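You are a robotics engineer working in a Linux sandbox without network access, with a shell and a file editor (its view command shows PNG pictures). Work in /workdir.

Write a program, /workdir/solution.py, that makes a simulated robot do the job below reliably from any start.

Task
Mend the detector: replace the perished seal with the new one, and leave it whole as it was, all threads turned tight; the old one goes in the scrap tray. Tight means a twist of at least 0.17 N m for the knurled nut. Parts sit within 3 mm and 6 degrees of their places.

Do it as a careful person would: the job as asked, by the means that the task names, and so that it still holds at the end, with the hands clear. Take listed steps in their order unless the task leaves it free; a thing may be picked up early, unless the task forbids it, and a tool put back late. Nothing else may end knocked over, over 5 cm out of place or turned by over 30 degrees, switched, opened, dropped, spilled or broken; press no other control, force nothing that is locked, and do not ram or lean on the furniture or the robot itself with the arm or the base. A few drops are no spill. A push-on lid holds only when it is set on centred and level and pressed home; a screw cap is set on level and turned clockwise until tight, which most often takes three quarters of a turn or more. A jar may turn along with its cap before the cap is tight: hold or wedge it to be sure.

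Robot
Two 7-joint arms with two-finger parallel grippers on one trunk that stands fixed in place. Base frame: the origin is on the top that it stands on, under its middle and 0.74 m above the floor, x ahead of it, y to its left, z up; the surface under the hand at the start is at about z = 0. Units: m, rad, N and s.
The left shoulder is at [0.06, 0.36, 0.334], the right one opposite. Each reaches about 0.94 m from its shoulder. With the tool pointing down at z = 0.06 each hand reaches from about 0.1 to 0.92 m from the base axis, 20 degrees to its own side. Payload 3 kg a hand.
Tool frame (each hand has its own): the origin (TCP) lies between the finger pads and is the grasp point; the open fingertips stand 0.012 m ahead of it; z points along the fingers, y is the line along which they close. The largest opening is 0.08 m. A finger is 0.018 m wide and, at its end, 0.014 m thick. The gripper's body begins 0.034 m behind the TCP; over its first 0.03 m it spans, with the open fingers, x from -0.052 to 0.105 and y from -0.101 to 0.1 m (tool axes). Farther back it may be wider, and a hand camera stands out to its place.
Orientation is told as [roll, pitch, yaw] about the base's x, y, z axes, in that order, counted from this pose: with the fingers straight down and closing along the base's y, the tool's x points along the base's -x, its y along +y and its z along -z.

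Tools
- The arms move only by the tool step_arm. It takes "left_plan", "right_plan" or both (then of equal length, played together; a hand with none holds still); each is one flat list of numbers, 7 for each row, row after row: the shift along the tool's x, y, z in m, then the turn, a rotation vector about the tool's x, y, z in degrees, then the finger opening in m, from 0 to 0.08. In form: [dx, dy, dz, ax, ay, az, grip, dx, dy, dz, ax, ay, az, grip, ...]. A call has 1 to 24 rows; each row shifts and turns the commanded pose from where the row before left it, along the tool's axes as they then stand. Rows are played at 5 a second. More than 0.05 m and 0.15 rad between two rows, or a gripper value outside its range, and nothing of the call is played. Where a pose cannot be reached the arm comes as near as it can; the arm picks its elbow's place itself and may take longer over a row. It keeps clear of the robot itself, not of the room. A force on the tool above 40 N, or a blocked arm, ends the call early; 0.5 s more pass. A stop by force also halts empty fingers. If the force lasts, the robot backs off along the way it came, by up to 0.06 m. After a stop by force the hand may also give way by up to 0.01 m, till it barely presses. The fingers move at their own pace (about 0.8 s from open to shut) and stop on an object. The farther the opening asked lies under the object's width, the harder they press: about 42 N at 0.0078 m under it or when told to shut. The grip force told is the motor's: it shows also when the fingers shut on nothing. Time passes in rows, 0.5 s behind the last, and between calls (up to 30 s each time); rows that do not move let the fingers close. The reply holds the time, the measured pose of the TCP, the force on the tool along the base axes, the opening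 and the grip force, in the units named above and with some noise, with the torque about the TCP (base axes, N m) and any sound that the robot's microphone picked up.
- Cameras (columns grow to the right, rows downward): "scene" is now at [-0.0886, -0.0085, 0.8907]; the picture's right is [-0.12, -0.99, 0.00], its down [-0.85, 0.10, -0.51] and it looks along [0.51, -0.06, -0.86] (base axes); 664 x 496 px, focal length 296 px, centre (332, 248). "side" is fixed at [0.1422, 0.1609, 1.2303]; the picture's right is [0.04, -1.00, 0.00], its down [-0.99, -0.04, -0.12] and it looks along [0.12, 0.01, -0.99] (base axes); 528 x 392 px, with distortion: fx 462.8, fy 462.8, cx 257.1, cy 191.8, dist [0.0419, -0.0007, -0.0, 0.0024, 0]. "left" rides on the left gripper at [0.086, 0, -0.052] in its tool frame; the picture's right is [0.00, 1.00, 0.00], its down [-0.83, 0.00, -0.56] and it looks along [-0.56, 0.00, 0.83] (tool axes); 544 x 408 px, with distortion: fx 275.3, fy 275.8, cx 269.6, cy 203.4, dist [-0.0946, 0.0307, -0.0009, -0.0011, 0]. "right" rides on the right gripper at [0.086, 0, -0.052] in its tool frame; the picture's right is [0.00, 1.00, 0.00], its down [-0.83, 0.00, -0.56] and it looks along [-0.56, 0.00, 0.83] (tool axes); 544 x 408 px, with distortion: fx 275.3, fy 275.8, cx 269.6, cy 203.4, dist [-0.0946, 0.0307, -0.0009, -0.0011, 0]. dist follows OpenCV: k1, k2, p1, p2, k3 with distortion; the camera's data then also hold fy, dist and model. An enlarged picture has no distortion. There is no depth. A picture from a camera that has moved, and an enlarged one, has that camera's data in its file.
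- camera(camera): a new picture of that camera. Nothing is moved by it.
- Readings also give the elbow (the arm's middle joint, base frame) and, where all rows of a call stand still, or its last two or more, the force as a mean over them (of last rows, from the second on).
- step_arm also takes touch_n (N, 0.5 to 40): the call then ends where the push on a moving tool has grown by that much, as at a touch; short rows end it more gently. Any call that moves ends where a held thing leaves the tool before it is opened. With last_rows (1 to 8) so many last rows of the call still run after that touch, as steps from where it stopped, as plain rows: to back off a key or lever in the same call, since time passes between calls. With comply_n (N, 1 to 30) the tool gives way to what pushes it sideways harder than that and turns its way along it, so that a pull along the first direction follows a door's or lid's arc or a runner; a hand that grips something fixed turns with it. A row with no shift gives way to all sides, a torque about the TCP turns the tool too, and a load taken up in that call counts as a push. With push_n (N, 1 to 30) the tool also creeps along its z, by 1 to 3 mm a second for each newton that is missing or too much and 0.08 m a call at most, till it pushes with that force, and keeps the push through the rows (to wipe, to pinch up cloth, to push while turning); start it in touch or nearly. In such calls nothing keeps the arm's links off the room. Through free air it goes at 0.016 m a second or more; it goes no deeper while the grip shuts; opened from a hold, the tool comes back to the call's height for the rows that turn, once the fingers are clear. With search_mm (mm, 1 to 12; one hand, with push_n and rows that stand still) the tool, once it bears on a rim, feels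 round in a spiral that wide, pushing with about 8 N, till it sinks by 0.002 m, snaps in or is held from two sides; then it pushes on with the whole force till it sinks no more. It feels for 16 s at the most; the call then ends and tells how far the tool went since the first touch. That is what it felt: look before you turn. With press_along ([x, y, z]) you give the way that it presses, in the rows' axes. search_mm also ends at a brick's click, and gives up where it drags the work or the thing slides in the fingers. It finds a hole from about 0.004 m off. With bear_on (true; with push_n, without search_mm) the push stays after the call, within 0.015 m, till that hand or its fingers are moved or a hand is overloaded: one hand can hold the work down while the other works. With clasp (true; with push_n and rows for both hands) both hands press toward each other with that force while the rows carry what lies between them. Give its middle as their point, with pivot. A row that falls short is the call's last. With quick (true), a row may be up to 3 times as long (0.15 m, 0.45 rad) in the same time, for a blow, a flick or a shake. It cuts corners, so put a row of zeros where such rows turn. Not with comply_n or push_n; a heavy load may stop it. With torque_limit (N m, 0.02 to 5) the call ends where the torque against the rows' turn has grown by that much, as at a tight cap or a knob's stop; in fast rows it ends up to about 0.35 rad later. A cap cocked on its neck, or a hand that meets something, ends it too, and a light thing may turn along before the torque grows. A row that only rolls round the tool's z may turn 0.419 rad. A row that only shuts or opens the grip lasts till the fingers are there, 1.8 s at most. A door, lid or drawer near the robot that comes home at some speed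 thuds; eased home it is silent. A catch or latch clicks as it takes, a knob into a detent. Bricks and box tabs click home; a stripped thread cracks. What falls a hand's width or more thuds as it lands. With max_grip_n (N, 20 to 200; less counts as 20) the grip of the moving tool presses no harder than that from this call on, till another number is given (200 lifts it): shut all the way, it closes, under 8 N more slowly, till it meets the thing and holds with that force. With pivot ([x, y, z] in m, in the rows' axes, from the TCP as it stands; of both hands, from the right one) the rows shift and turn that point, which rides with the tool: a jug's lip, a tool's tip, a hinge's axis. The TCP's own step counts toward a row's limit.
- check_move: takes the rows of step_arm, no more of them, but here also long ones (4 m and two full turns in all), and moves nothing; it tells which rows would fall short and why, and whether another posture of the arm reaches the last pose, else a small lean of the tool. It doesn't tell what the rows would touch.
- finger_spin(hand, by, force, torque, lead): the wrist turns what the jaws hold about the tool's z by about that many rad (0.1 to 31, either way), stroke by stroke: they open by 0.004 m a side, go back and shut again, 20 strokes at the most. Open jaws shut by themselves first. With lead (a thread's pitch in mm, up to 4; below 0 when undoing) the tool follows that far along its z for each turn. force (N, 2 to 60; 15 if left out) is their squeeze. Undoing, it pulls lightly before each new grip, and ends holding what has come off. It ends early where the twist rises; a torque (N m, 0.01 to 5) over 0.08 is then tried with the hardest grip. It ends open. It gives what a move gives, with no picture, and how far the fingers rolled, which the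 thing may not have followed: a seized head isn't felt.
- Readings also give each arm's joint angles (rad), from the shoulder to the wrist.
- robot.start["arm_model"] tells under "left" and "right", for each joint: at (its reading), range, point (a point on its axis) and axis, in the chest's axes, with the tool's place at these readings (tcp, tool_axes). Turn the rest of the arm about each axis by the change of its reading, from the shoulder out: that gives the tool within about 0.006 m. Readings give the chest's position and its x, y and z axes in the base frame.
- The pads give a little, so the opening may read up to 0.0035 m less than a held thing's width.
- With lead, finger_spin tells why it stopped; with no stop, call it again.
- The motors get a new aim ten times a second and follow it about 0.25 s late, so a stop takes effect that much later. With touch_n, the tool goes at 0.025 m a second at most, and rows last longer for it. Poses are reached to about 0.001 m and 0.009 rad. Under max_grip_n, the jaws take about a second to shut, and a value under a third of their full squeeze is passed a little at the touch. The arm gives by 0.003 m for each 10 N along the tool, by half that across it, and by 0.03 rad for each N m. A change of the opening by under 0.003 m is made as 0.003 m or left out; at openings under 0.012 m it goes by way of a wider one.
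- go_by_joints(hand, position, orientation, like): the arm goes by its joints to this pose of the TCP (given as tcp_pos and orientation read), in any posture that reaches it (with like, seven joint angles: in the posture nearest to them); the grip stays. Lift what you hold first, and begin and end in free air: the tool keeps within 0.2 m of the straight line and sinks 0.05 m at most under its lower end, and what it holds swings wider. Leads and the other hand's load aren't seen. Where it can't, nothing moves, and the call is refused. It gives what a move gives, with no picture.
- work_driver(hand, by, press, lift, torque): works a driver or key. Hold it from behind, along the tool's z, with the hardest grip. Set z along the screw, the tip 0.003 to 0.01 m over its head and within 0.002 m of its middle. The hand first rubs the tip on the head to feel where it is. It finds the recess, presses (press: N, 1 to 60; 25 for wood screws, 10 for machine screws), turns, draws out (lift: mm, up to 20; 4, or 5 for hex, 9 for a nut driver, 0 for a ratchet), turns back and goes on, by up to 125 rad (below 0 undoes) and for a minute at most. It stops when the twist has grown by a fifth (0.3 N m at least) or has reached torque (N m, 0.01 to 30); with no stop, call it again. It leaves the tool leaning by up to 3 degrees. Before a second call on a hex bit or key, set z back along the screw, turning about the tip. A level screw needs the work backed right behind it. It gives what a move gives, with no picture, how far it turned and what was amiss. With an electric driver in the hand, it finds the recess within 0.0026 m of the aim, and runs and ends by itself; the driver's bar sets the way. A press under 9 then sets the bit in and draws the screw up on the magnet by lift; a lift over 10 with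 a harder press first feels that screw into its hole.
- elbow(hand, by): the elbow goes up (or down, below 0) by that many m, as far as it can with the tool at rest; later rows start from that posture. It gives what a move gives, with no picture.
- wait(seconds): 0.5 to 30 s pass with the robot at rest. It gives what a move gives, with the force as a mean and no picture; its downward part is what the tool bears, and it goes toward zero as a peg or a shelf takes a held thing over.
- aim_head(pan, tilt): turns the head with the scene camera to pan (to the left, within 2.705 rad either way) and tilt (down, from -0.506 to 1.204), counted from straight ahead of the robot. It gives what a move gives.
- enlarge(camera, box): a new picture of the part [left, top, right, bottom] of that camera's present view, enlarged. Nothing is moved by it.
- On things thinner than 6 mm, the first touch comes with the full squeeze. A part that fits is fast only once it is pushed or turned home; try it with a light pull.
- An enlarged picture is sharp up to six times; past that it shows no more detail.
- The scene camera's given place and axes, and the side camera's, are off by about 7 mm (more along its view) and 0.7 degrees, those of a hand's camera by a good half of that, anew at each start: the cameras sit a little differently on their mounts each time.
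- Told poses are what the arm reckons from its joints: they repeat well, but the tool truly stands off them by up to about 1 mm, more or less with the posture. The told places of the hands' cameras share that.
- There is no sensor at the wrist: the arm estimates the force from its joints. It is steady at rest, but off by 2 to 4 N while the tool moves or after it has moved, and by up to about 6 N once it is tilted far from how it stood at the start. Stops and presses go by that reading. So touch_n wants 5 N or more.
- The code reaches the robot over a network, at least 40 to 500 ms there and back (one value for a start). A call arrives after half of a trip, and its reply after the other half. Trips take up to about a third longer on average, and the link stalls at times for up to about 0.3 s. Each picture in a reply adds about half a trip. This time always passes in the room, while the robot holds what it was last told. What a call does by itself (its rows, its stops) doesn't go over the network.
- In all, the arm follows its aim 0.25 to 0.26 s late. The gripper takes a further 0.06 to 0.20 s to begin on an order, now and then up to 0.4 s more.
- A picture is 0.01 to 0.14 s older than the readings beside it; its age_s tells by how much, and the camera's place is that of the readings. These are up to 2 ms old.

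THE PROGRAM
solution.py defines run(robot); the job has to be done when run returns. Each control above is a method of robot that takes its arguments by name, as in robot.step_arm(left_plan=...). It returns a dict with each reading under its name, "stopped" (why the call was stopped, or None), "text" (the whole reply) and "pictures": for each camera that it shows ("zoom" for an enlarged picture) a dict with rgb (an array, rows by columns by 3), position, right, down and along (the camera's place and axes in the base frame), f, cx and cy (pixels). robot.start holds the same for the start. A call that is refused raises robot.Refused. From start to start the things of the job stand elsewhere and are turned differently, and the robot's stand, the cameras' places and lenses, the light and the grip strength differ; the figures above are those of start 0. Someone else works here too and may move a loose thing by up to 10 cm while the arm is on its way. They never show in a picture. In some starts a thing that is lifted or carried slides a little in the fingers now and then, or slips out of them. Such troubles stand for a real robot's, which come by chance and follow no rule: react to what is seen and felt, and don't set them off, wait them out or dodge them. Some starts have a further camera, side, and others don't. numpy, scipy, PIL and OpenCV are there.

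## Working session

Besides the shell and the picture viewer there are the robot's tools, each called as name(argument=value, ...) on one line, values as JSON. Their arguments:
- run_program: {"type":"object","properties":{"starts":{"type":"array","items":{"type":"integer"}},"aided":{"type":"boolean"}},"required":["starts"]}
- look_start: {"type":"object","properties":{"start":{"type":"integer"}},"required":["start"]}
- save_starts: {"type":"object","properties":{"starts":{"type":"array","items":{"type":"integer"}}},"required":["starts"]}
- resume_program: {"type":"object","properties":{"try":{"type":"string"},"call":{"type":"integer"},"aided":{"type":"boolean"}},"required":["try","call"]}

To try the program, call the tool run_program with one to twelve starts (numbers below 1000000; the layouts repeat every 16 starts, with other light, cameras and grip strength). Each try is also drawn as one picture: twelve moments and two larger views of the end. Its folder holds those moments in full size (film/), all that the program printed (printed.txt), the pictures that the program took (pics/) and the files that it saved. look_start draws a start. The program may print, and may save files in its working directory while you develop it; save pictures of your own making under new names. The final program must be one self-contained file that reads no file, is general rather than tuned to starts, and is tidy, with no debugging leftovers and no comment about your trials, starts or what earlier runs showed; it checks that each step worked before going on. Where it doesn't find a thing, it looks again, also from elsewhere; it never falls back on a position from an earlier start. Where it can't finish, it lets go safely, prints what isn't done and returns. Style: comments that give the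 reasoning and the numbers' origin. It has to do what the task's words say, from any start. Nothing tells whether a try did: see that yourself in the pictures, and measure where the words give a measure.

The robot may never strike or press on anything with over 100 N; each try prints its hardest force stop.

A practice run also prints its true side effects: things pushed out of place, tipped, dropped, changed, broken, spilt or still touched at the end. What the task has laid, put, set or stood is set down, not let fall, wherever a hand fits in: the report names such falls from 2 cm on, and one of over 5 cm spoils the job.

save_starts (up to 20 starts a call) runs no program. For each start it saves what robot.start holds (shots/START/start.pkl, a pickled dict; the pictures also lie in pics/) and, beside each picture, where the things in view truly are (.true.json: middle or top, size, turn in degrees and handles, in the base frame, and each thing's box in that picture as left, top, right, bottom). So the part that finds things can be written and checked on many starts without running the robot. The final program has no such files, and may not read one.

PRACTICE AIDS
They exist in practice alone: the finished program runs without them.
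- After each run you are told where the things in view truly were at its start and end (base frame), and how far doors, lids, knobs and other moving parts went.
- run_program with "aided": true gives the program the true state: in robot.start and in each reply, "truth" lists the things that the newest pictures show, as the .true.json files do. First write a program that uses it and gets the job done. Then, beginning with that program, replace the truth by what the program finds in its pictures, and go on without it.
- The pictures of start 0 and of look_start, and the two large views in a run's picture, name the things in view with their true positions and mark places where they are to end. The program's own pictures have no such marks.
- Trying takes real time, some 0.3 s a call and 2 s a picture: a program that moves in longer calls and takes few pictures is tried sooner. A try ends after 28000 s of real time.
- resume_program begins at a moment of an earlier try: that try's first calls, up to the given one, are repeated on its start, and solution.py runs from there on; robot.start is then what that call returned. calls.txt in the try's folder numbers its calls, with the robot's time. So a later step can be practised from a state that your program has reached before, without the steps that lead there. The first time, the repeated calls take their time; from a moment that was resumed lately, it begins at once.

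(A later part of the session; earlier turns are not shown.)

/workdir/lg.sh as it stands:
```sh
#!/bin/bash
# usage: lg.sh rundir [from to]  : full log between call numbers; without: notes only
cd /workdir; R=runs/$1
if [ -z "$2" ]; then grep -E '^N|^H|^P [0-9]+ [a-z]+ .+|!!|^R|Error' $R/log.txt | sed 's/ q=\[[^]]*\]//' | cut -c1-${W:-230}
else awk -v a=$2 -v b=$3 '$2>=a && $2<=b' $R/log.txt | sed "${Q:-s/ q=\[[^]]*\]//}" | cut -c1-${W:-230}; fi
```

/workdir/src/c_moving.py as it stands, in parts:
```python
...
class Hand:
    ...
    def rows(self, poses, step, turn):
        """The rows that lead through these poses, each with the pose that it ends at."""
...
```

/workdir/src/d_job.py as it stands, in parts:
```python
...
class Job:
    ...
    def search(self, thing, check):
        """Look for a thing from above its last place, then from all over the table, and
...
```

```bash
cd /workdir && for s in 57 58; do n=$(grep -m1 "TROUBLE stopped" runs/062_start$s/log.txt | awk '{print $2}'); echo "== $s $n"; ./lg.sh 062_start$s $((n-10)) $((n+30)) | cut -c1-200; done
```

```text
== 57 213
m 203 t=401.9 6 [166.2 -23.5 255.0] [0.2 -0.1 117.1] F[0.8 -0.4 -2.1] Mz=0.01 w=35.5 gf=4.0   
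m 204 t=403.5 5 [134.6 139.8 255.5] [0.0 0.3 129.2] F[-1.3 -1.6 0.5] Mz=0.05 w=35.5 gf=3.4   
m 205 t=404.5 2 [135.6 139.5 215.0] [-0.1 0.2 129.0] F[-1.5 0.1 0.8] Mz=-0.19 w=35.5 gf=4.0   
m 206 t=405.6 2 [134.9 139.6 195.5] [-0.2 0.1 129.1] F[-1.2 0.5 1.4] Mz=0.03 w=35.5 gf=3.4   
m 207 t=408.8 13 [134.6 140.0 135.5] [0.2 -0.2 129.0] F[-0.4 0.3 1.8] Mz=-0.19 w=35.5 gf=3.5 {'touch_n': 7}  
m 208 t=412.8 17 [134.9 140.7 85.0] [0.2 -0.1 129.0] F[0.3 0.4 1.1] Mz=0.05 w=51.7 gf=39.2 {'touch_n': 7}  
m 209 t=414.8 7 [134.9 140.2 71.2] [0.2 -0.1 129.0] F[-1.3 0.9 1.0] Mz=-0.11 w=51.7 gf=38.7   
m 210 t=416.3 4 [135.2 139.7 71.4] [0.1 -0.3 129.1] F[-3.5 7.4 1.0] Mz=-0.07 w=51.5 gf=38.7 {'touch_n': 10}  
m 211 t=417.3 2 [135.1 139.7 71.6] [-0.2 0.1 129.1] F[-3.2 10.3 0.8] Mz=-0.11 w=51.5 gf=39.1 {'touch_n': 10}  
m 212 t=418.8 4 [134.4 140.2 71.2] [-0.2 0.1 129.0] F[-0.7 -5.1 6.0] Mz=0.06 w=51.5 gf=39.0 {'touch_n': 10}  
m 213 t=419.9 2 [135.6 140.2 70.1] [-0.6 -0.2 129.1] F[0.3 3.4 1.2] Mz=-0.01 w=51.5 gf=39.3 {'touch_n': 10} !! stopped in row 2 (right hand): the force on the tool passed its limit at 40 N (the readin
N 213 t=419.9 TROUBLE stopped in row 2 (right hand): the force on the tool passed its limit at 40 N (the readings are from after the stop); the commanded pose is now the measured one
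P 214 right seal[135 140 62]t1
H 214 seal [-0.2 0.7 -0.4] tilt 1 w 51.5
m 215 t=422.9 24 [135.3 140.0 131.0] [-0.1 0.1 129.3] F[-0.8 -0.4 -2.1] Mz=-0.15 w=36.5 gf=2.8 {'touch_n': 15} !! stopped in row 13 (right hand): the held thing left the tool; the commanded pose is no
m 216 t=427.0 17 [135.8 140.4 214.9] [-0.4 -0.3 129.3] F[-0.7 1.9 -2.4] Mz=-0.03 w=36.5 gf=3.3 {'touch_n': 15}  
m 217 t=428.5 4 [135.8 140.7 359.6] [-0.5 -0.4 129.2] F[0.0 0.8 -0.5] Mz=-0.01 w=36.5 gf=3.2   
m 218 t=430.6 go_by_joints [349.5 -50.2 360.6] [-0.1 -0.2 92.1] F[-1.7 2.4 -0.1] Mz=0.10 w=36.5 gf=3.0   
N 218 t=430.6 STEP new seal on
m 220 t=433.1 5 [335.7 140.5 358.5] [0.0 0.3 76.1] F[-0.6 0.4 0.3] Mz=-0.24 w=36.5 gf=3.1   
m 221 t=434.8 5 [335.1 140.4 225.9] [0.2 0.0 76.1] F[-0.4 0.7 -0.3] Mz=0.14 w=36.5 gf=3.4   
P 222 right seal[335 140 213]t1
H 222 seal [0.4 -0.0 4.4] tilt 1 w 36.5
N 222 t=434.8 park new seal [0.3351 0.1399 0.0145] 76.18
m 223 t=437.0 6 [335.9 140.3 54.8] [0.2 0.0 76.1] F[-0.2 0.1 -1.0] Mz=0.02 w=36.5 gf=2.6   
m 224 t=439.1 7 [335.7 140.1 23.1] [0.2 0.0 76.1] F[-1.4 0.5 1.9] Mz=-0.12 w=36.5 gf=3.3 {'touch_n': 7}  
m 225 t=441.1 11 [335.7 140.0 18.2] [0.2 0.0 76.1] F[-1.0 0.0 3.1] Mz=-0.10 w=36.5 gf=3.2 {'touch_n': 6} TOUCH 
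m 226 t=442.6 8 [335.7 140.0 18.2] [0.2 0.0 76.1] F[-0.7 0.4 2.7] Mz=-0.13 w=36.5 gf=3.2 {'touch_n': 7} TOUCH 
m 227 t=444.1 8 [335.2 139.6 16.9] [-0.3 -0.1 76.1] F[-1.2 0.0 1.6] Mz=0.00 w=36.5 gf=2.2 {'touch_n': 7} TOUCH 
m 228 t=445.5 7 [335.3 139.9 16.4] [-0.3 -0.1 76.1] F[-1.2 0.3 1.8] Mz=0.01 w=36.5 gf=3.0 {'touch_n': 7} !! stopped in row 2 (right hand): the held thing left the tool; the commanded pose is now the m
m 229 t=447.6 6 [335.3 140.3 12.4] [-0.3 -0.1 76.1] F[-0.9 0.0 1.6] Mz=-0.05 w=36.5 gf=3.2 {'touch_n': 7} TOUCH 
m 230 t=448.9 3 [335.9 139.9 12.2] [0.2 0.0 76.1] F[-1.5 -0.7 1.5] Mz=-0.12 w=36.5 gf=3.0 {'touch_n': 7} TOUCH 
N 230 t=448.9 above new seal -0.0023
m 231 t=450.1 1 [335.0 140.1 12.2] [0.2 0.0 76.1] F[-0.8 -0.9 0.8] Mz=-0.14 w=72.5 gf=0.0   
m 232 t=451.3 3 [335.0 139.9 56.5] [0.2 0.0 76.0] F[0.1 0.7 -0.8] Mz=-0.07 w=72.5 gf=0.1   
m 233 t=452.1 1 [334.7 140.0 57.0] [0.2 0.0 76.1] F[0.2 0.6 -0.8] Mz=-0.08 w=72.5 gf=0.1   
P 234 right seal[335 140 6]
N 234 t=452.1 close new seal [0.3351 0.1399 0.    ] (([0.3348 0.1396 0.    ] 0 1 ))
m 236 t=453.4 1 [334.7 139.8 56.7] [-0.3 -0.1 76.1] F[-0.1 1.4 -0.5] Mz=-0.07 w=72.5 gf=0.0   
m 237 t=454.4 2 [334.2 139.3 31.9] [-0.2 0.0 76.5] F[0.3 1.0 0.5] Mz=0.00 w=72.5 gf=0.1   
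m 238 t=455.8 4 [334.5 139.5 14.5] [-0.2 0.0 76.5] F[1.0 0.3 0.4] Mz=-0.05 w=72.5 gf=0.1 {'touch_n': 7}  
m 239 t=457.2 1 [334.4 139.4 15.2] [-0.1 -0.1 76.1] F[1.1 -0.6 2.4] Mz=0.11 w=36.2 gf=3.2   
m 240 t=459.5 8 [335.0 139.1 50.0] [-0.1 -0.1 76.0] F[-0.1 1.7 -2.0] Mz=-0.07 w=36.2 gf=3.2 {'touch_n': 15}  
m 241 t=461.1 5 [334.5 139.1 214.9] [-0.1 -0.2 76.0] F[0.9 0.5 0.6] Mz=-0.11 w=36.2 gf=3.1   
m 242 t=463.1 7 [135.2 139.6 215.4] [-0.1 -0.1 50.7] F[0.3 0.7 -0.8] Mz=-0.04 w=36.2 gf=2.7   
m 243 t=464.2 2 [135.2 139.8 195.4] [0.0 0.1 50.9] F[-0.7 0.3 0.3] Mz=-0.01 w=36.2 gf=2.9   
== 58 219
m 209 t=399.3 8 [435.8 147.3 49.9] [0.0 0.1 143.1] F[0.0 -0.3 -2.3] Mz=0.10 w=37.8 gf=2.6 {'touch_n': 15}  
m 210 t=400.9 5 [436.4 146.5 215.3] [-0.1 0.1 143.1] F[0.0 0.1 -2.2] Mz=-0.10 w=37.8 gf=2.2   
m 211 t=402.4 4 [335.4 139.5 215.2] [-0.2 -0.2 129.0] F[0.8 -0.2 -1.3] Mz=-0.03 w=37.8 gf=2.6   
m 212 t=403.5 2 [335.3 139.8 195.0] [0.0 -0.2 129.1] F[0.6 -1.5 -1.6] Mz=0.09 w=37.8 gf=2.4   
m 213 t=404.4 1 [334.9 139.9 195.1] [-0.1 -0.2 129.1] F[0.4 -1.6 -1.6] Mz=0.07 w=37.8 gf=1.7   
m 214 t=407.6 13 [334.6 140.5 135.1] [-0.1 -0.2 129.1] F[-0.1 -1.1 -1.4] Mz=0.05 w=37.8 gf=2.3 {'touch_n': 7}  
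m 215 t=411.7 17 [334.8 140.5 84.9] [0.0 -0.2 129.1] F[0.7 -0.6 -1.5] Mz=0.03 w=51.4 gf=38.0 {'touch_n': 7}  
m 216 t=413.8 7 [333.6 141.1 71.4] [-0.1 -0.4 129.2] F[-0.5 1.0 0.1] Mz=-0.01 w=51.4 gf=38.1   
m 217 t=415.3 5 [333.6 141.0 71.2] [-0.1 -0.4 128.8] F[0.1 0.5 -1.6] Mz=-0.01 w=51.4 gf=38.2 {'touch_n': 10} TOUCH 
m 218 t=417.0 2 [333.6 141.0 71.3] [-0.1 -0.3 129.0] F[2.7 -3.4 -1.7] Mz=-0.03 w=51.4 gf=38.1 {'touch_n': 10} TOUCH 
m 219 t=418.1 2 [333.6 141.3 71.7] [-0.6 -0.4 128.8] F[-1.0 -1.1 -1.2] Mz=0.02 w=51.4 gf=37.6 {'touch_n': 10} !! stopped in row 2 (right hand): the force on the tool passed its limit at 40 N (the read
N 219 t=418.1 TROUBLE stopped in row 2 (right hand): the force on the tool passed its limit at 40 N (the readings are from after the stop); the commanded pose is now the measured one
P 220 right seal[335 139 63]t1
H 220 seal [2.7 0.4 0.2] tilt 1 w 51.4
m 221 t=423.8 24 [333.7 141.7 189.8] [-0.7 -0.3 128.9] F[0.3 0.0 -2.5] Mz=-0.01 w=37.7 gf=3.0 {'touch_n': 15}  
m 222 t=425.4 5 [333.7 142.4 214.8] [-0.7 -0.3 128.9] F[-0.7 0.0 -2.3] Mz=-0.11 w=37.7 gf=2.6 {'touch_n': 15}  
m 223 t=426.9 4 [334.3 142.7 359.6] [-0.8 -0.4 128.8] F[0.4 -0.9 -1.5] Mz=-0.18 w=37.7 gf=2.6   
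m 224 t=430.4 go_by_joints [349.8 -49.9 359.9] [-0.2 0.2 92.1] F[0.1 0.1 -1.4] Mz=-0.12 w=37.7 gf=2.6   
N 224 t=430.4 STEP new seal on
m 226 t=433.3 8 [460.1 14.8 360.4] [0.1 -0.5 148.1] F[-0.6 -0.2 -1.7] Mz=-0.06 w=37.7 gf=2.7   
m 227 t=435.0 5 [460.2 15.6 224.8] [-0.2 -0.1 147.8] F[1.1 1.3 -0.7] Mz=-0.07 w=37.7 gf=2.6   
P 228 right seal[462 14 213]
H 228 seal [2.4 0.4 3.3] tilt 0 w 37.7
N 228 t=435.0 moved? scrap tray [ 0.3936 -0.2492  0.    ] [ 0.3776 -0.2252  0.    ] 0.43844822 0
N 228 t=435.0 park new seal [0.4597 0.0154 0.0145] 148.2
m 229 t=437.3 6 [459.8 16.1 54.4] [-0.1 -0.1 148.3] F[1.2 0.4 -0.7] Mz=0.00 w=37.7 gf=2.8   
m 230 t=439.4 7 [459.4 15.2 22.7] [-0.1 -0.1 148.3] F[0.9 0.7 -0.4] Mz=0.06 w=37.7 gf=2.9 {'touch_n': 7}  
m 231 t=441.9 11 [459.9 15.9 14.3] [-0.1 -0.1 148.3] F[1.3 0.1 -0.4] Mz=0.04 w=38.0 gf=3.5 {'touch_n': 6} TOUCH 
N 231 t=441.9 above new seal -0.0002
m 232 t=443.2 1 [459.9 15.9 14.3] [-0.1 -0.1 148.3] F[1.3 0.1 -0.3] Mz=0.06 w=71.8 gf=0.0   
m 233 t=444.4 3 [459.3 15.3 57.0] [-0.1 -0.1 148.3] F[0.9 -0.5 -0.9] Mz=0.00 w=71.8 gf=0.0   
m 234 t=445.3 1 [459.4 15.5 57.0] [-0.1 -0.1 148.3] F[0.9 -0.3 -0.9] Mz=0.00 w=71.8 gf=0.0   
P 235 right seal[462 14 6]
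N 235 t=445.3 close new seal [0.4597 0.0154 0.    ] (([0.4618 0.0148 0.    ] 0 0.978 ))
m 237 t=446.6 1 [461.4 14.4 56.7] [0.2 0.1 147.9] F[0.4 -0.5 -1.1] Mz=-0.02 w=71.8 gf=0.0   
m 238 t=447.7 2 [461.9 14.8 32.2] [0.1 0.1 147.9] F[0.2 -0.2 -0.3] Mz=0.02 w=71.8 gf=0.0   
m 239 t=449.2 4 [461.4 15.1 14.2] [0.1 0.1 147.9] F[0.4 -0.4 -0.1] Mz=0.06 w=71.8 gf=0.1 {'touch_n': 7}  
m 240 t=450.4 1 [461.5 15.1 14.8] [0.1 0.1 147.9] F[0.3 -0.6 1.6] Mz=0.10 w=37.5 gf=2.6   
m 241 t=452.7 8 [461.7 15.0 49.6] [0.1 0.1 147.9] F[0.6 0.2 -2.7] Mz=-0.09 w=37.5 gf=2.5 {'touch_n': 15}  
m 242 t=454.4 5 [462.0 14.3 215.2] [0.1 0.1 147.9] F[1.4 -1.0 -2.0] Mz=-0.02 w=37.5 gf=2.6   
m 243 t=456.2 6 [334.5 140.2 215.8] [-0.1 0.1 129.5] F[0.9 0.1 -1.3] Mz=0.02 w=37.4 gf=1.9   
m 244 t=457.3 2 [334.2 140.2 194.9] [-0.1 0.1 129.1] F[0.0 -0.1 -0.8] Mz=-0.02 w=37.5 gf=2.8   
m 245 t=460.4 12 [334.4 140.3 135.0] [-0.1 0.0 129.1] F[1.1 -0.3 0.0] Mz=0.10 w=37.4 gf=2.4 {'touch_n': 7}  
m 246 t=464.4 17 [334.7 140.3 85.5] [-0.1 0.0 129.1] F[0.3 0.2 -0.7] Mz=0.11 w=51.5 gf=38.0 {'touch_n': 7}  
m 247 t=466.5 7 [334.4 140.4 71.8] [-0.1 0.0 129.1] F[-0.1 0.0 -1.2] Mz=-0.04 w=51.5 gf=38.1   
m 248 t=467.9 4 [334.8 139.8 71.7] [-0.2 -0.2 129.2] F[-4.7 4.9 -0.1] Mz=-0.01 w=51.5 gf=37.7 {'touch_n': 10}  
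m 249 t=469.0 2 [334.7 139.8 71.7] [0.0 -0.1 128.8] F[-2.8 4.6 -0.2] Mz=0.00 w=51.5 gf=38.0 {'touch_n': 10}  
```

```bash
cd /workdir && for r in 027 030 034 041 049 059 062; do echo "== $r $(grep -c sway old/src_$r/d_job.py 2>/dev/null)"; for d in runs/${r}_start*; do python3 - $d <<'E'
import sys,re
L=open(sys.argv[1]+'/log.txt').read().split('\n')
out=[];on=False;last=''
for l in L:
    if 'STEP' in l: on='new seal' in l
    if on:
        if l.startswith('P') and 'seal[' in l: last=re.search(r'seal\[[^]]*\]\S*',l).group(0)
        if 'sits new' in l: out.append(last+' s='+l.split()[-2][:4])
        if 'TROUBLE' in l: out.append('T:'+l.split('TROUBLE')[1][:30])
print(sys.argv[1][5:],out)
E
done; done 2>&1 | awk '{printf "%s | ", $0; if (NR%3==0) print ""}' | sed 's/_start/_/g' | cut -c1-400
```

```text
== 027  | 027_1 [] | 027_10 [] | 
027_13 [] | 027_14 [] | 027_15 [] | 
027_2 [] | 027_4 [] | 027_5 [] | 
027_6 [] | 027_7 [] | 027_8 [] | 
027_9 [] | == 030 0 | 030_1 [] | 
030_10 [] | 030_13 [] | 030_14 [] | 
030_15 [] | 030_2 [] | 030_3 [] | 
030_4 [] | 030_5 [] | 030_6 [] | 
030_7 [] | 030_9 [] | == 034 0 | 
034_0 ['seal[335 140 48] s=0.71'] | 034_10 [] | 034_11 ['seal[285 191 59]t12 s=0.40', 'T: the new seal does not lie on ', 'seal[285 191 59]t12 s=0.40', 'T: stopped in row 5 (right hand)', 'T: stopped in row 5 (right hand)', 'T: stopped in row 5 (right hand)'] | 
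034_12 ['seal[335 139 48] s=0.67'] | 034_14 ['seal[185 190 48] s=0.65'] | 034_2 ['seal[185 190 48] s=0.69'] | 
034_4 ['seal[335 140 48] s=0.69'] | 034_5 ['T: a part has slipped out of the', 'seal[334 139 59]t12 s=0.40', 'T: the new seal does not lie on ', 'seal[334 139 59]t12 s=0.30', 'T: stopped in row 5 (right hand)', 'T: stopped in row 5 (right hand)'] | 034_6 ['seal[335 139 48] s=0.68'] | 
034_7 ['seal[236 90 48] s=0.63'] | 034_8 ['seal[285 190 48] s=0.71'] | 034_9 ['seal[135 140 48] s=0.67'] | 
== 041 1 | 041_1 ['seal[235 140 48] s=0.69'] | 041_10 ['seal[336 140 48] s=0.71'] | 
041_11 ['seal[285 190 48] s=0.65'] | 041_13 ['T: stopped in row 10 (right hand', 'seal[265 74 48] s=0.66'] | 041_15 ['seal[335 139 48] s=0.66'] | 
041_18 ['T: the hand met something on the', 'T: the hand met something on the', 'T: the hand met something on the', 'T: the hand met something on the'] | 041_22 ['seal[335 140 48] s=0.68'] | 041_25 [] | 
041_26 ['seal[335 140 48] s=0.69'] | 041_29 ['seal[265 74 48] s=0.70'] | 041_3 ['seal[335 140 48] s=0.69'] | 
041_5 ['seal[335 140 48] s=0.69'] | == 049 1 | 049_10 ['seal[335 140 48] s=0.73'] | 
049_11 ['seal[285 190 48] s=0.59'] | 049_13 ['seal[265 74 48] s=0.69'] | 049_18 ['seal[185 189 48] s=0.69'] | 
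049_22 ['seal[335 139 48] s=0.67'] | 049_25 ['seal[135 140 51]t6 s=0.60'] | 049_36 ['seal[335 140 48] s=0.69'] | 
049_37 ['seal[335 140 48] s=0.67'] | 049_38 [] | 049_39 ['seal[235 91 48] s=0.69'] | 
049_40 ['seal[285 190 48] s=0.74'] | 049_46 ['seal[185 190 48] s=0.67'] | == 059 1 | 
059_13 ['seal[265 74 48] s=0.68'] | 059_22 ['seal[335 140 48] s=0.68'] | 059_25 ['seal[135 140 48] s=0.67'] | 
059_38 ['seal[335 140 48] s=0.66'] | 059_41 ['seal[134 140 48] s=0.66'] | 059_42 ['T: the new seal is not on the fl', 'T: the new seal is not to be fou', 'T: the new seal is not to be fou', 'T: the new seal is not to be fou', 'T: the new seal is not to be fou'] | 
059_43 ['seal[285 190 48] s=0.68'] | 059_44 ['seal[335 140 48] s=0.65'] | 059_45 ['seal[265 74 48] s=0.69'] | 
059_46 ['seal[184 191 48] s=0.70'] | 059_47 ['seal[335 140 48] s=0.65'] | 059_48 ['seal[335 139 48] s=0.71'] | 
== 062 1 | 062_42 ['seal[335 140 48] s=0.72'] | 062_49 ['seal[234 140 48] s=0.67'] | 
062_50 ['seal[185 191 48] s=0.66'] | 062_51 ['seal[335 140 48] s=0.69'] | 062_52 [] | 
062_53 ['seal[335 140 48] s=0.68'] | 062_54 ['seal[335 140 53]t6 s=0.40', 'T: the new seal does not lie on ', 'seal[335 140 53]t6 s=0.45', 'T: the new seal is not on the fl', 'T: the new seal is not to be fou', 'T: the new seal is not to be fou', 'T: the new seal is not to be fou'] | 062_55 ['seal[235 91 48] s=0.71'] | 
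062_56 ['seal[285 190 48] s=0.64'] | 062_57 ['T: stopped in row 2 (right hand)', 'seal[135 140 48] s=0.70'] | 062_58 ['T: stopped in row 2 (right hand)', 'seal[335 140 48] s=0.61'] | 
062_59 ['seal[285 190 48] s=0.65'] | 
```

```bash
cd /workdir && for d in runs/{034,041,049,059,062}_start*; do python3 - $d <<'E'
import sys,re,numpy as np
L=open(sys.argv[1]+'/log.txt').read().split('\n')
on=False;rows=[]
for l in L:
    if 'STEP' in l:
        if on and rows: break
        on='new seal' in l
    m=re.match(r'm (\d+) t=\S+ (\S+) \[(.*?)\] \[(.*?)\] F\[(.*?)\] Mz=\S+ w=(\S+)',l)
    if on and m:
        p=np.array(m.group(3).split(),float);a=np.array(m.group(4).split(),float);F=np.array(m.group(5).split(),float);w=float(m.group(6))
        if 65<p[2]<90 and w>49: rows.append((p,a,F,w,'T' if 'TOUCH' in l else '!' if '!!' in l else ''))
if rows:
    y=np.radians(rows[0][1][2]);R=np.array([[np.cos(y),np.sin(y),0],[-np.sin(y),np.cos(y),0],[0,0,1]])
    p0,F0=rows[0][0],rows[0][2]
    print(sys.argv[1][5:].replace('_start','_').ljust(7),' '.join('(%4.1f %4.1f|%3.0f %3.0f %3.0f%1s)'%(*(R@(p-p0))[:2],*(R@(F-F0)),t) for p,a,F,w,t in rows[1:8]))
E
done
```

```text
034_0   (-0.1  0.2|  1   0   1 ) (-0.0  0.2|  1   1   0 )
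034_11  ( 0.4 -0.4| -1  -1   3 ) ( 0.6 -0.1| -1  -1   1 )
034_12  ( 0.4  0.6|  0   2  -1 ) ( 0.5  0.7| -1   1  -1 )
034_14  ( 0.5 -0.3|  0  -0  -0 ) ( 0.5 -0.3| -0  -0  -0 )
034_2   (-0.0 -0.3| -2  -2   0 ) (-0.0 -0.3| -2  -1   1 )
034_4   (-0.4 -0.3| -0   1   2 ) (-0.4 -0.2|  0   1   3 )
034_5   ( 0.9  0.7|  3   2   3 ) ( 0.9  0.7|  0   1   0 )
034_6   (-0.1 -0.6|  2  -1   2 ) (-0.1 -0.6| -0  -1   2 )
034_7   (-0.5  0.0| -0  -1   1 ) (-0.5  0.0| -1  -1   1 )
034_8   (-0.2  0.1|  0   2  -1 ) (-0.2  0.1|  0   2  -1 )
034_9   ( 0.3 -0.5|  1   1  -2 ) ( 0.3 -0.5|  0   0  -1 )
041_1   ( 0.8 -0.2| -1   0  -0 ) (-0.0 -0.4|  1   2   0 ) (-0.0 -0.4|  1   2   0 )
041_10  (-0.8 -0.1| -0  -0   0 ) (-0.7 -0.5| -0  -2   2 ) ( 0.2  0.5|  0  -1   2 )
041_11  ( 0.1 -0.6| -0   2   3 ) (-0.4 -0.1| -1   2   0 ) ( 0.3  0.6|  1  -0  -0 )
041_13  ( 0.1 -0.6| -0  -0   0 ) ( 0.3  0.4| -0  -1   0!)
041_15  (-0.9 -0.3| -1   1  -0 ) (-0.7 -0.4| -5  -1   2 ) (-0.5 -0.2| -1   0  -1 )
041_22  ( 0.1 -0.0|  1  -0  -0!) ( 0.4 -0.5| -0   0  -2!) (-0.3  0.3|  0  -0  -2!)
041_26  (-0.2 -0.1|  0  -0  -2 ) (-0.5 -0.6| -1   0  -1 ) (-1.0 -0.3| -1  -1  -2 )
041_29  ( 0.1  0.3| -2   2  -0 ) (-0.5  0.5| -2   3  -1 ) (-0.5  0.6| -3   3  -1 )
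041_3   ( 0.1 -0.0|  0   2   0 ) ( 0.3 -0.1| -0   2  -1 ) ( 0.3 -0.0| -0   2  -1 )
041_5   ( 0.2 -0.2|  0  -1   0 ) ( 0.3 -0.8|  1  -1  -2 ) ( 0.5 -0.9|  0  -0  -2 )
049_10  ( 0.7  0.2| -0   0  -1 ) (-0.7  0.3|  5  -2  -1 ) (-0.6  0.5|  4  -4  -2 ) ( 0.3  0.7| -4  -3  -0 ) ( 0.8  0.1| -4   3   1T) ( 0.8  0.2| -1   0   1 ) ( 0.8  0.2| -0   0   1 )
049_11  ( 0.8 -0.0| -3  -1   4 ) (-0.7 -0.8|  1   0  -2T) (-0.8  0.2| -0  -3  -0T) (-0.0  0.2| -0  -1  -1T) ( 0.7 -0.4|  1  -0  -1 ) ( 0.0  0.1| -1   0  -1 ) ( 0.1  0.1| -1  -0  -1 )
049_13  (-0.5  0.1| -6   2  12 ) (-2.7 -0.7| -0   0   1T) (-1.9  0.4| -5  -4  -1 ) (-2.1  0.7| -2  -2  -0T) (-1.8  0.3| -6  -1  -3 ) (-1.7  0.1| -9   0  -3 ) (-1.7  0.2| -2   0  -0 )
049_18  (-0.4 -0.0| -0   1  -0 ) (-0.8 -0.3|  1  -0   2T) (-0.2  0.6| -1  -2   1 ) ( 0.4  0.3| -8  -0   2 ) ( 0.4 -0.3| -5   3  -1 ) ( 0.4 -0.2| -3   0  -1 ) ( 1.7 -0.2| -0  -0  -0 )
049_22  (-0.3  0.1| -2   0   7 ) (-1.4  0.0|  7   3  -1T) (-1.1  0.1| -2  -1  -1 ) (-0.5  0.4| -1   0  -1T) (-0.5 -0.3|-10   2   8 ) (-0.3  0.3| -3   0  -0 ) ( 0.2  0.2| -1   1  -0 )
049_25  ( 0.2  0.4|  1  -0  -1 ) (-1.3  0.5|  5   0  -2 ) (-1.1  0.7|  3  -4  -4 ) (-0.0  0.9| -6  -1   0 ) ( 0.5  0.2| -6   2  -0 ) ( 0.5  0.2| -2  -2   0 ) ( 0.5  0.3|  2  -1  -1 )
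049_36  ( 0.2 -0.1|  1  -0   1 ) ( 0.1 -0.6|  2   0   0T) ( 0.2  0.3|  4  -1   0 ) ( 1.1  0.1| -3  -1   2 ) ( 1.4 -0.6| -1   2   1 ) ( 0.2 -1.0|  4   3  -2 ) ( 0.2 -1.5|  2   1   0 )
049_37  ( 0.2  0.0| -0   0  -0 ) (-1.3  0.4| -1  -0   0T) ( 0.2  0.7| -5  -4   1 ) ( 0.4  0.7| -2  -3   1T) ( 0.4  0.6| -1  -1  -1T) ( 0.4  0.6| -1  -1  -1 ) (-0.1 -0.1| -1  -0  -0 )
049_39  ( 0.4  1.5|  1   2   3 ) ( 0.4  1.5|  1   0   0T) ( 1.0  1.3|  1   3   0 ) ( 1.5  1.0| -5   4   1 ) ( 1.5  1.0| -5   7   1 ) ( 1.3  0.9| -2   9   0 ) ( 1.3  1.1| -2   0   0 )
049_40  ( 0.0 -0.4|  1   0   0 ) (-1.1 -0.4|  5  -3  -2T) (-0.0  0.4| -2  -1  -1 ) ( 0.2  0.1| -9  -1  -0 ) ( 0.3 -0.2| -6   1  -2 ) ( 0.3 -0.4| -6   1  -4 ) ( 0.2 -0.2| -1   1  -2 )
049_46  (-0.4  0.7| -1  -0  -1 ) (-1.4  0.6|  4  -0  -1 ) (-1.2  1.1|  1  -3  -1 ) (-0.3  1.3| -1  -3  -2T) ( 0.1  0.9| -1  -0  -1 ) ( 0.1  0.9| -2  -2  -1 ) ( 0.8  1.4| -0  -1  -1 )
059_13  ( 0.5 -0.2| -4   1  12 ) (-1.1  0.8|  1  -0   8 ) (-0.7  1.1| -3  -1   3 ) (-0.7  1.1| -1  -3   2T) (-0.6  0.8| -6  -0   1 ) (-0.3  0.4| -9   0  -1 ) (-0.4  0.6| -0  -0   1 )
059_22  ( 0.6  0.2| -1  -1  -1 ) ( 0.5  0.0| -0  -2  -1T) ( 0.5  0.4|  2  -3  -1 ) ( 2.0  0.6| -6  -2   0 ) ( 1.5 -0.7| -3   3  -2 ) ( 1.4 -0.6| -3   1  -2 ) ( 1.5 -0.7| -2   1  -2 )
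059_25  ( 0.8  0.1|  2   0   1 ) ( 0.7  0.2| 10  -1  -0 ) ( 0.7  0.4| 12  -3  -1 ) ( 0.7  0.4|  1   1  -1T) ( 1.2 -0.7|  4   4   1 ) ( 1.2 -0.7|  1   4  -0T) (-0.2 -1.7| -3  -0  -2 )
059_38  ( 0.6 -0.7| -1  -0  -1 ) (-0.1 -0.7|  1   0  -1T) (-0.1 -0.7|  1  -1  -0 ) ( 1.2 -0.3| -5  -2   0 ) ( 1.0 -0.2| -1   1  -0 ) ( 0.2 -1.0|  0   3  -1 ) ( 0.2 -1.1| -0   2  -1 )
059_41  ( 1.4  0.0|  2   2   7 ) ( 1.3  0.3|  1   1   0T) ( 1.9  0.3|  3   1   2T) ( 1.1  0.4|  1   1  -1T) ( 1.4  0.4|-11   2   1T) ( 2.0  0.1|  0   1   2T) ( 1.5  0.1| -0   1  -1 )
059_42  
059_43  (-0.4  0.7| -1  -1  -1 ) (-0.5 -0.2|  6  -1  -1T) (-0.6  1.3|  0  -3  -0 ) ( 0.7  0.8| -5  -1   1 ) ( 0.6  0.6| -5   1   1 ) ( 0.1 -0.0| -0   2  -1 ) (-0.1 -1.5| -0  -1   0 )
059_44  (-0.3 -0.1|  0  -1   1 ) (-0.2 -0.2|  2   1  -0T) (-0.1  0.8|  3   0  -0 ) ( 1.3  0.6| -6   0   2 ) ( 0.9 -0.6| -2   4  -0 ) ( 0.4 -0.5|  3   2  -0 ) (-0.3 -1.3|  3  -0   0 )
059_45  ( 0.2 -0.3| -0   1  -0 ) (-0.6  0.0|  7   2  -2 ) (-0.8  0.5|  7  -1  -2 ) ( 0.2  0.6| -0   0  -1 ) ( 0.7 -0.1| -1   3  -0 ) ( 0.7 -0.1| -1   1  -0 ) ( 0.7 -0.1| -0   1  -0 )
059_46  ( 0.8 -0.4|  2  -0   2 ) ( 0.7 -0.4|  8  -3   1 ) ( 0.7 -0.4| 10  -4  -0 ) ( 0.8 -0.5|  1  -1   2 ) ( 0.8 -0.6|  3   2   2 ) ( 0.7 -0.7|  4   3   0 ) ( 0.6 -0.6|  0  -0  -0 )
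059_47  ( 0.5  0.4|  2  -0   2 ) ( 0.6  0.4|  0  -1  -0T) ( 0.5  0.4|  1  -2  -0 ) ( 1.6  0.7| -4  -2  -1 ) ( 0.9 -0.7| -1   0  -2 ) ( 0.4  0.0|  1  -2  -1 ) ( 0.3  0.1| -0  -1  -1 )
059_48  (-0.5  0.2|  0   1   1 ) (-1.3  0.1|  1   0   0T) (-0.0  0.5| -3  -2   0 ) ( 0.3  0.4| -8  -1  -0 ) ( 0.3  0.4| -8   2   0 ) ( 0.2  0.2| -5   3  -0 ) ( 0.1  0.5|  0  -1  -0 )
062_42  (-0.2 -0.5|  0  -0   0 ) (-1.4 -0.3|  4  -1  -0 ) (-1.1 -0.1|  2  -5  -1 ) ( 0.1  0.0| -6  -2   0 ) ( 0.6 -0.6| -6   3   2 ) ( 0.5 -0.4| -6   2   1 ) ( 0.5 -0.3|  0  -1   0 )
062_49  ( 0.3  0.1| -1   2  -3 ) (-0.3 -0.1|  2   1  -2T) ( 0.0  0.8|  4  -1  -4 ) ( 1.2  0.4| -3  -0  -3 ) ( 1.1  0.2| -1   2  -5 ) ( 1.0 -0.4| -1   3  -4 ) ( 1.4 -1.4|  1   1  -4 )
062_50  ( 0.7 -0.1|  2   1  -0 ) ( 0.0 -0.2| -0   1   1T) ( 0.4  0.3| -1  -3   2 ) ( 0.9  0.1| -4  -3  -0 ) ( 1.1 -0.1| -4   0  -1 ) ( 1.1 -0.1| -3   1  -2 ) ( 0.9  0.0|  1   0   0 )
062_51  (-0.2 -1.0| -2  -1   0 ) (-0.8  0.2|  0   1   3T) (-0.3  0.3| -2   1   2 ) ( 0.6 -0.1| -7   2   5 ) ( 0.5 -0.3| -5   2   4 ) ( 0.5 -1.0| -4   3   3 ) ( 0.5 -1.0| -1  -1   1 )
062_53  (-0.3  0.1|  0   1  -1 ) (-1.0  0.3|  1   1  -2T) (-0.6  0.6| -0  -0  -1 ) ( 0.0  0.0| -6  -0  -2 ) ( 0.0 -0.4| -7   2  -2 ) (-0.0 -0.4| -7   2  -2 ) (-0.1 -0.3|  1   0  -3 )
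062_54  ( 0.8  0.6|  2   0  -1 ) (-0.1  0.3|  3  -1  -3T) ( 0.6  1.0|  1  -1  -0 ) ( 1.4  0.6| -6   2   1 ) ( 1.3  0.4| -3   2   1 ) ( 1.0  0.3| -1   3   0 ) ( 1.6 -2.1|  1   0  -0 )
062_55  (-0.4  0.2| -0  -1  -2 ) (-0.6  0.1|  1  -0  -1T) (-0.9  0.3|  1  -2  -2 ) ( 0.6  0.6| -5  -1  -1 ) ( 0.8 -0.2| -4   2  -1 ) (-0.5 -0.7|  1   1  -1 ) (-0.5 -0.9|  0  -1  -0 )
062_56  (-0.2 -0.3| -1   0   1 ) (-0.5 -0.9| 18  -4  -3T) (-0.6  0.3| -2  -1   2 ) (-0.3  0.2|-10  -1   4 ) (-0.0 -0.3| -9   2   4 ) (-0.1 -0.6| -5   3   2 ) ( 2.0 -1.6| -2   1   1 )
062_57  (-0.4  0.3|  1   1  -0 ) (-1.0  0.4|  8  -1  -0 ) (-0.9  0.5| 10  -4  -0 ) (-0.1  0.7| -4   4   5 ) (-0.8 -0.2|  2  -2   0!)
062_58  ( 1.2  0.6|  2  -0   2 ) ( 1.1  0.6|  1  -0  -0T) ( 1.1  0.6| -3   0  -0T) ( 1.4  0.4|  1   2   0!)
062_59  ( 0.4 -0.0|  1   1   0 ) (-0.5  0.6|  1   0   1T) (-0.1  1.1|  1  -1   1 ) ( 0.4  0.9| -6  -1   2 ) ( 0.5  0.0| -4   2  -0 ) ( 0.6 -0.1| -5  -0  -0 ) ( 0.4 -0.0|  0  -1   1 )
```

```bash
cd /workdir && n=$(grep -m1 "TROUBLE" runs/062_start55/log.txt | awk '{print $2}'); Q='s/xxx//' W=260 ./lg.sh 062_start55 $((n-22)) $((n+14))
```

```text
m 295 t=538.7 5 [384.9 -308.7 215.0] [-0.1 0.0 83.0] F[-1.0 -1.0 -0.5] Mz=0.12 w=51.5 gf=38.2    q=[-2.18 0.73 2.23 2.86 -0.72 0.92 -0.77]
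m 296 t=542.5 15 [235.2 91.1 214.9] [0.1 0.3 90.0] F[-1.5 -2.3 -0.6] Mz=0.05 w=51.5 gf=38.4    q=[-1.20 0.02 2.40 2.42 -0.02 0.74 -0.35]
P 297 right head[235 91 222]y-90
H 297 vent head [0.1 0.2 0.9] tilt 0 w 51.5
N 297 t=542.5 depth vent head -0.5078 0.7261
m 298 t=544.6 2 [235.2 90.2 188.6] [0.2 0.0 90.0] F[0.0 -1.4 -0.6] Mz=0.21 w=51.5 gf=38.6    q=[-1.19 -0.05 2.39 2.44 0.06 0.67 -0.41]
m 299 t=546.5 6 [235.2 89.8 164.0] [0.2 0.0 90.0] F[-0.2 0.2 -0.7] Mz=0.13 w=51.5 gf=37.9 {'touch_n': 7}   q=[-1.19 -0.12 2.40 2.45 0.15 0.61 -0.48]
m 300 t=549.0 11 [235.7 90.3 156.3] [0.1 0.0 90.0] F[-1.4 -1.7 1.1] Mz=0.14 w=51.5 gf=38.7 {'touch_n': 6} TOUCH  q=[-1.19 -0.15 2.40 2.45 0.18 0.59 -0.50]
N 300 t=549.0 above vent head 0.0008078
N 300 t=549.0 seated vent head [0.0005 0.0003 0.0008]
m 301 t=550.3 1 [235.7 90.3 156.3] [0.1 0.0 90.0] F[-1.7 -1.2 0.4] Mz=0.15 w=71.4 gf=0.0    q=[-1.19 -0.15 2.40 2.45 0.18 0.59 -0.50]
m 302 t=551.4 2 [235.3 89.6 215.2] [0.0 -0.1 90.0] F[1.1 -0.6 -0.7] Mz=0.09 w=71.4 gf=0.1    q=[-1.13 0.03 2.33 2.43 -0.03 0.73 -0.35]
P 303 right head[235 90 164]y-90
N 303 t=551.4 sits vent head [-0.0062  0.8566  0.    ] -0.2449 0.8528 0.8395
N 303 t=551.4 STEP second nut on
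c 304 right hand would fall short: row 3 (row 3: the arm would meet the robot's body; short by 0.025 m and 0.0 rad; another posture of the arm rea
c 305 right hand would fall short: row 4 (row 4: the arm would meet the robot's body; short by 0.025 m and 0.0 rad; another posture of the arm rea
c 306 right hand would fall short: row 4 (row 4: the arm would meet the robot's body; short by 0.025 m and 0.0 rad; another posture of the arm rea
c 307 right hand would fall short: row 3 (row 3: the arm would meet the robot's body; short by 0.025 m and 0.0 rad; another posture of the arm rea
c 308 right hand would fall short: row 3 (row 3: the arm would meet the robot's body; short by 0.025 m and 0.0 rad; another posture of the arm rea
m 310 t=553.8 1 [234.9 89.8 224.8] [0.1 0.0 90.0] F[-0.3 -1.6 0.2] Mz=0.07 w=71.4 gf=0.1    q=[-1.13 0.06 2.33 2.42 -0.06 0.76 -0.33]
m 311 t=555.7 6 [134.4 -59.5 224.4] [-0.4 0.2 136.2] F[-0.5 -1.9 -0.7] Mz=0.14 w=71.4 gf=0.0    q=[-1.22 0.73 2.46 2.92 -0.57 0.91 -0.63]
P 312 right 
m 313 t=558.6 6 [135.1 -60.8 60.9] [-0.1 0.0 136.0] F[-0.2 -0.2 0.6] Mz=0.11 w=71.4 gf=0.1    q=[-0.93 -0.12 2.44 2.95 0.65 0.13 -1.51]
P 314 right 
N 314 t=558.6 close knurled nut [ 0.1349 -0.0597  0.    ] (([ 0.1355 -0.0597  0.    ] 0 0.7875 ))
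m 316 t=561.0 6 [135.4 -60.5 61.2] [-0.1 0.0 -178.8] F[-0.4 -1.7 0.6] Mz=0.07 w=41.3 gf=0.1    q=[-0.95 -0.12 2.45 2.95 0.63 0.13 -2.28]
m 317 t=562.1 2 [135.7 -59.4 46.2] [-0.1 0.0 -179.0] F[-0.4 -1.1 0.2] Mz=0.14 w=41.3 gf=0.0   !! ["right hand out of reach, approached as far as the arm can: row 2 (row 2: the arm would meet the robot's body; short by 0.01 m and 0.0 rad)"] q=[-1.07 -0.21 2.65 
N 317 t=562.1 TROUBLE a pose was out of reach
P 318 right 
m 319 t=567.9 24 [135.4 -59.5 165.7] [0.2 0.0 -179.2] F[-0.1 -0.7 0.8] Mz=-0.03 w=41.3 gf=0.0 {'touch_n': 15}   q=[-1.03 0.61 2.15 2.95 -0.79 0.74 -1.29]
m 320 t=570.5 10 [135.3 -58.9 214.8] [0.1 0.0 -179.2] F[0.2 0.0 1.0] Mz=0.07 w=41.3 gf=0.0 {'touch_n': 15}   q=[-1.06 0.79 2.27 2.91 -0.73 0.96 -1.30]
m 321 t=572.0 4 [134.9 -59.0 359.4] [0.1 0.0 -179.2] F[-0.1 -1.5 -1.1] Mz=0.05 w=41.3 gf=0.1    q=[-1.06 0.98 2.53 2.67 -0.51 1.39 -1.34]
m 322 t=576.5 go_by_joints [349.9 -49.9 359.8] [0.2 -0.1 91.7] F[-1.1 -0.5 -0.6] Mz=0.12 w=41.3 gf=0.0    q=[0.49 -0.41 0.30 2.41 0.14 1.14 -0.90]
N 322 t=576.5 STEP second nut on
m 324 t=579.6 10 [135.8 -60.2 359.1] [-0.2 -0.5 15.8] F[-0.3 -1.0 -0.7] Mz=0.07 w=41.3 gf=0.0    q=[0.52 -1.02 0.64 2.67 0.54 1.41 0.53]
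m 325 t=581.3 5 [136.3 -60.3 224.9] [-0.1 -0.1 16.1] F[1.2 -1.6 1.3] Mz=0.14 w=41.3 gf=0.0    q=[0.54 -0.86 0.89 2.90 0.76 1.03 0.48]
P 326 right gasket[235 90 136]
m 327 t=584.0 6 [135.9 -60.2 60.8] [-0.2 0.0 16.1] F[-0.5 -0.8 1.4] Mz=0.06 w=41.3 gf=0.0    q=[-0.59 -0.20 2.17 2.91 0.94 0.21 0.38]
P 328 right 
N 328 t=584.0 close knurled nut [ 0.1355 -0.0597  0.    ] (([ 0.1367 -0.0595  0.    ] 0 0.8875 ))
c 329 right hand would fall short: row 3 (row 3: the arm would meet the robot's body; short by 0.034 m and 0.0 rad; another posture of the arm rea
m 331 t=587.6 5 [135.7 -61.3 260.6] [-0.1 0.1 16.1] F[-1.6 -0.9 0.6] Mz=0.06 w=41.3 gf=0.1    q=[0.57 -0.91 0.78 2.85 0.66 1.13 0.52]
```

```bash
cd /workdir && for s in 42 49 50 51 53 54 55 56 57 58 59; do echo "== $s"; ./lg.sh 062_start$s | awk '/STEP perished/{on=1} /STEP new seal/{on=0} on' | grep -E 'sits|H |TROUB|pluck|!!|in tray' | cut -c1-130; done
```

```text
== 42
N 166 t=369.9 sits perished seal [-0.0794  0.3115  0.    ] 0 0.5824 0.6187
N 173 t=380.3 sits perished seal [-5.2248  6.0347  0.    ] 0 0.3625 0.3196
m 178 t=391.4 21 [342.3 130.0 110.0] [-0.3 74.0 -52.4] F[-2.2 -0.5 -2.0] Mz=-0.36 w=36.1 gf=3.1 {'touch_n': 15} !! stopped in row 
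H 183 perished seal [4.3 0.8 2.1] tilt 6 w 36.1
H 185 perished seal [3.7 -0.1 1.1] tilt 7 w 36.1
N 192 t=413.1 in tray (([ 0.393  -0.2482  0.004 ] 0.9062 1))
== 49
N 170 t=383.9 sits perished seal [ 0.6261 -1.5195  0.    ] 0 0.555 0.6715
N 177 t=395.0 sits perished seal [-3.4791  6.6655  0.    ] 0 0.3886 0.3565
m 182 t=406.2 21 [242.5 129.8 110.7] [0.5 74.0 -51.5] F[-1.9 2.6 0.1] Mz=0.08 w=36.4 gf=2.4 {'touch_n': 15} !! stopped in row 13 (
H 187 perished seal [-12.0 0.4 6.3] tilt 29 w 36.4
H 189 perished seal [-11.3 0.0 6.4] tilt 29 w 36.4
N 196 t=428.9 in tray (([ 0.2599 -0.2352  0.004 ] 0.9989 1))
== 50
N 163 t=332.4 sits perished seal [1.0004 0.2169 0.    ] 0 0.5699 0.5509
N 170 t=341.1 sits perished seal [-4.9779  4.3374  0.    ] 0 0.3603 0.383
m 175 t=350.4 20 [191.3 180.9 110.1] [-0.3 73.7 -52.1] F[-0.6 1.2 0.4] Mz=0.08 w=34.7 gf=4.2 {'touch_n': 15} !! stopped in row 11 
H 180 perished seal [4.9 -0.1 0.9] tilt 6 w 35.0
H 182 perished seal [4.3 0.2 0.3] tilt 6 w 35.0
N 189 t=369.0 in tray (([ 0.2345 -0.2056  0.004 ] 0.9252 1))
== 51
N 165 t=328.3 sits perished seal [ 1.488  -1.5583  0.    ] 0 0.5086 0.4874
m 169 t=335.6 5 [339.7 132.1 74.8] [0.1 74.2 -42.8] F[-1.1 -1.7 0.6] Mz=0.08 w=36.2 gf=0.6 {'touch_n': 15} !! stopped in row 5 (ri
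N 169 t=335.6 TROUBLE a part has slipped out of the fingers
H 170 perished seal [-23.4 2.6 7.3] tilt 0 w 36.2
N 178 t=352.1 sits perished seal [ 0.1511 -0.3135  0.    ] 0 0.5759 0.5752
N 190 t=369.6 sits perished seal [ 1.5037 -1.4902  0.    ] 0 0.5356 0.5048
m 196 t=381.4 21 [342.1 130.7 120.3] [0.2 73.8 -51.9] F[-0.9 0.1 0.3] Mz=-0.04 w=33.8 gf=4.1 {'touch_n': 15} !! stopped in row 17 
H 201 perished seal [-9.7 0.3 2.2] tilt 29 w 34.0
H 203 perished seal [-9.9 -0.7 2.4] tilt 29 w 34.0
N 210 t=398.5 in tray (([ 0.3214 -0.2259  0.004 ] 0.9896 1))
== 53
N 166 t=372.7 sits perished seal [ 0.2216 -0.3127  0.    ] 0 0.6124 0.6783
N 173 t=383.2 sits perished seal [-4.1282  6.3731  0.    ] 0 0.357 0.3591
m 178 t=393.9 21 [342.4 131.0 108.5] [0.3 74.2 -51.5] F[-0.4 1.0 1.9] Mz=0.06 w=35.2 gf=3.6 {'touch_n': 15} !! stopped in row 11 (
H 183 perished seal [3.6 0.2 0.2] tilt 5 w 35.5
H 185 perished seal [4.1 -0.4 -0.3] tilt 4 w 35.2
N 192 t=414.4 in tray (([ 0.2373 -0.0801  0.004 ] 0.9896 1))
== 54
N 168 t=327.4 sits perished seal [ 1.5976 -2.0844  0.    ] 0 0.4395 0.5354
m 174 t=338.9 20 [342.5 131.5 120.4] [0.0 73.9 -51.9] F[-1.8 -0.2 -2.0] Mz=-0.01 w=35.7 gf=3.3 {'touch_n': 15} !! stopped in row 1
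H 179 perished seal [-8.7 -0.5 3.3] tilt 29 w 35.7
H 181 perished seal [-8.8 -1.1 3.1] tilt 29 w 35.7
N 188 t=356.0 in tray (([ 0.4094 -0.2005  0.004 ] 0.8958 1))
== 55
H 187 seal [-0.2 0.2 0.0] tilt 0 w 35.5
N 203 t=400.2 sits perished seal [-0.007  -0.7867  0.    ] 0 0.6012 0.6558
N 210 t=409.8 sits perished seal [-5.0365  5.2918  0.    ] 0 0.3879 0.3603
m 215 t=419.5 20 [242.3 80.8 110.9] [-0.1 73.6 -52.0] F[-2.5 0.2 -2.2] Mz=0.01 w=37.1 gf=3.9 {'touch_n': 15} !! stopped in row 11 
H 220 perished seal [3.1 0.3 2.6] tilt 5 w 36.7
H 222 perished seal [2.8 -0.0 2.5] tilt 5 w 36.7
N 229 t=438.1 in tray (([ 0.3548 -0.1209  0.004 ] 0.9062 1))
== 56
N 167 t=326.6 sits perished seal [ 0.3423 -0.0719  0.    ] 0 0.6146 0.6668
N 174 t=335.1 sits perished seal [-3.6899  6.693   0.    ] 0 0.3401 0.3558
m 179 t=344.2 20 [292.7 180.6 108.8] [-0.9 74.1 -52.8] F[1.6 -0.5 -0.3] Mz=-0.38 w=34.9 gf=3.4 {'touch_n': 15} !! stopped in row 1
H 184 perished seal [4.7 0.3 1.7] tilt 5 w 35.3
H 186 perished seal [4.4 -0.3 1.0] tilt 5 w 35.3
N 193 t=362.9 in tray (([ 0.2107 -0.1766  0.004 ] 0.9479 1))
== 57
N 166 t=349.6 sits perished seal [ 0.4842 -2.1514  0.    ] 0 0.5495 0.6808
m 172 t=361.6 21 [142.1 130.0 120.2] [-0.3 73.9 -52.6] F[-3.8 0.8 -2.3] Mz=-0.41 w=35.2 gf=3.2 {'touch_n': 15} !! stopped in row 1
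H 177 perished seal [-11.0 -0.3 2.9] tilt 29 w 35.2
H 179 perished seal [-10.9 0.0 3.8] tilt 29 w 35.2
N 186 t=379.4 in tray (([ 0.1749 -0.1758  0.004 ] 0.9271 1))
== 58
N 166 t=337.1 sits perished seal [ 0.416  -0.3059  0.    ] 0 0.6046 0.5861
N 173 t=346.4 sits perished seal [-5.6342  3.72    0.    ] 0 0.4051 0.3146
m 178 t=356.4 21 [341.9 130.8 109.9] [-0.7 73.8 -52.6] F[0.2 -1.8 -2.2] Mz=-0.22 w=36.0 gf=2.6 {'touch_n': 15} !! stopped in row 1
m 179 t=357.0 11 [341.9 130.7 110.7] [-0.8 73.8 -52.7] F[0.0 -2.1 -2.4] Mz=-0.21 w=36.1 gf=3.0 {'touch_n': 15} !! stopped in row 1
H 184 perished seal [4.1 -0.5 0.7] tilt 3 w 36.1
H 186 perished seal [4.7 -0.6 0.5] tilt 3 w 36.1
N 193 t=376.8 in tray (([ 0.3916 -0.2482  0.004 ] 0.954 1))
== 59
N 167 t=328.9 sits perished seal [ 0.7128 -1.6434  0.    ] 0 0.5591 0.5913
N 174 t=337.3 sits perished seal [-5.5934  4.2151  0.    ] 0 0.3585 0.3347
m 179 t=346.6 20 [293.0 180.7 108.6] [-0.6 73.8 -52.7] F[0.9 -1.5 -2.8] Mz=-0.24 w=37.4 gf=6.9 {'touch_n': 15} !! stopped in row 1
H 184 perished seal [-8.5 -0.2 4.8] tilt 27 w 36.6
H 186 perished seal [-8.2 -0.6 4.2] tilt 27 w 36.6
N 193 t=364.9 in tray (([ 0.3055 -0.206   0.004 ] 0.8438 1))
```

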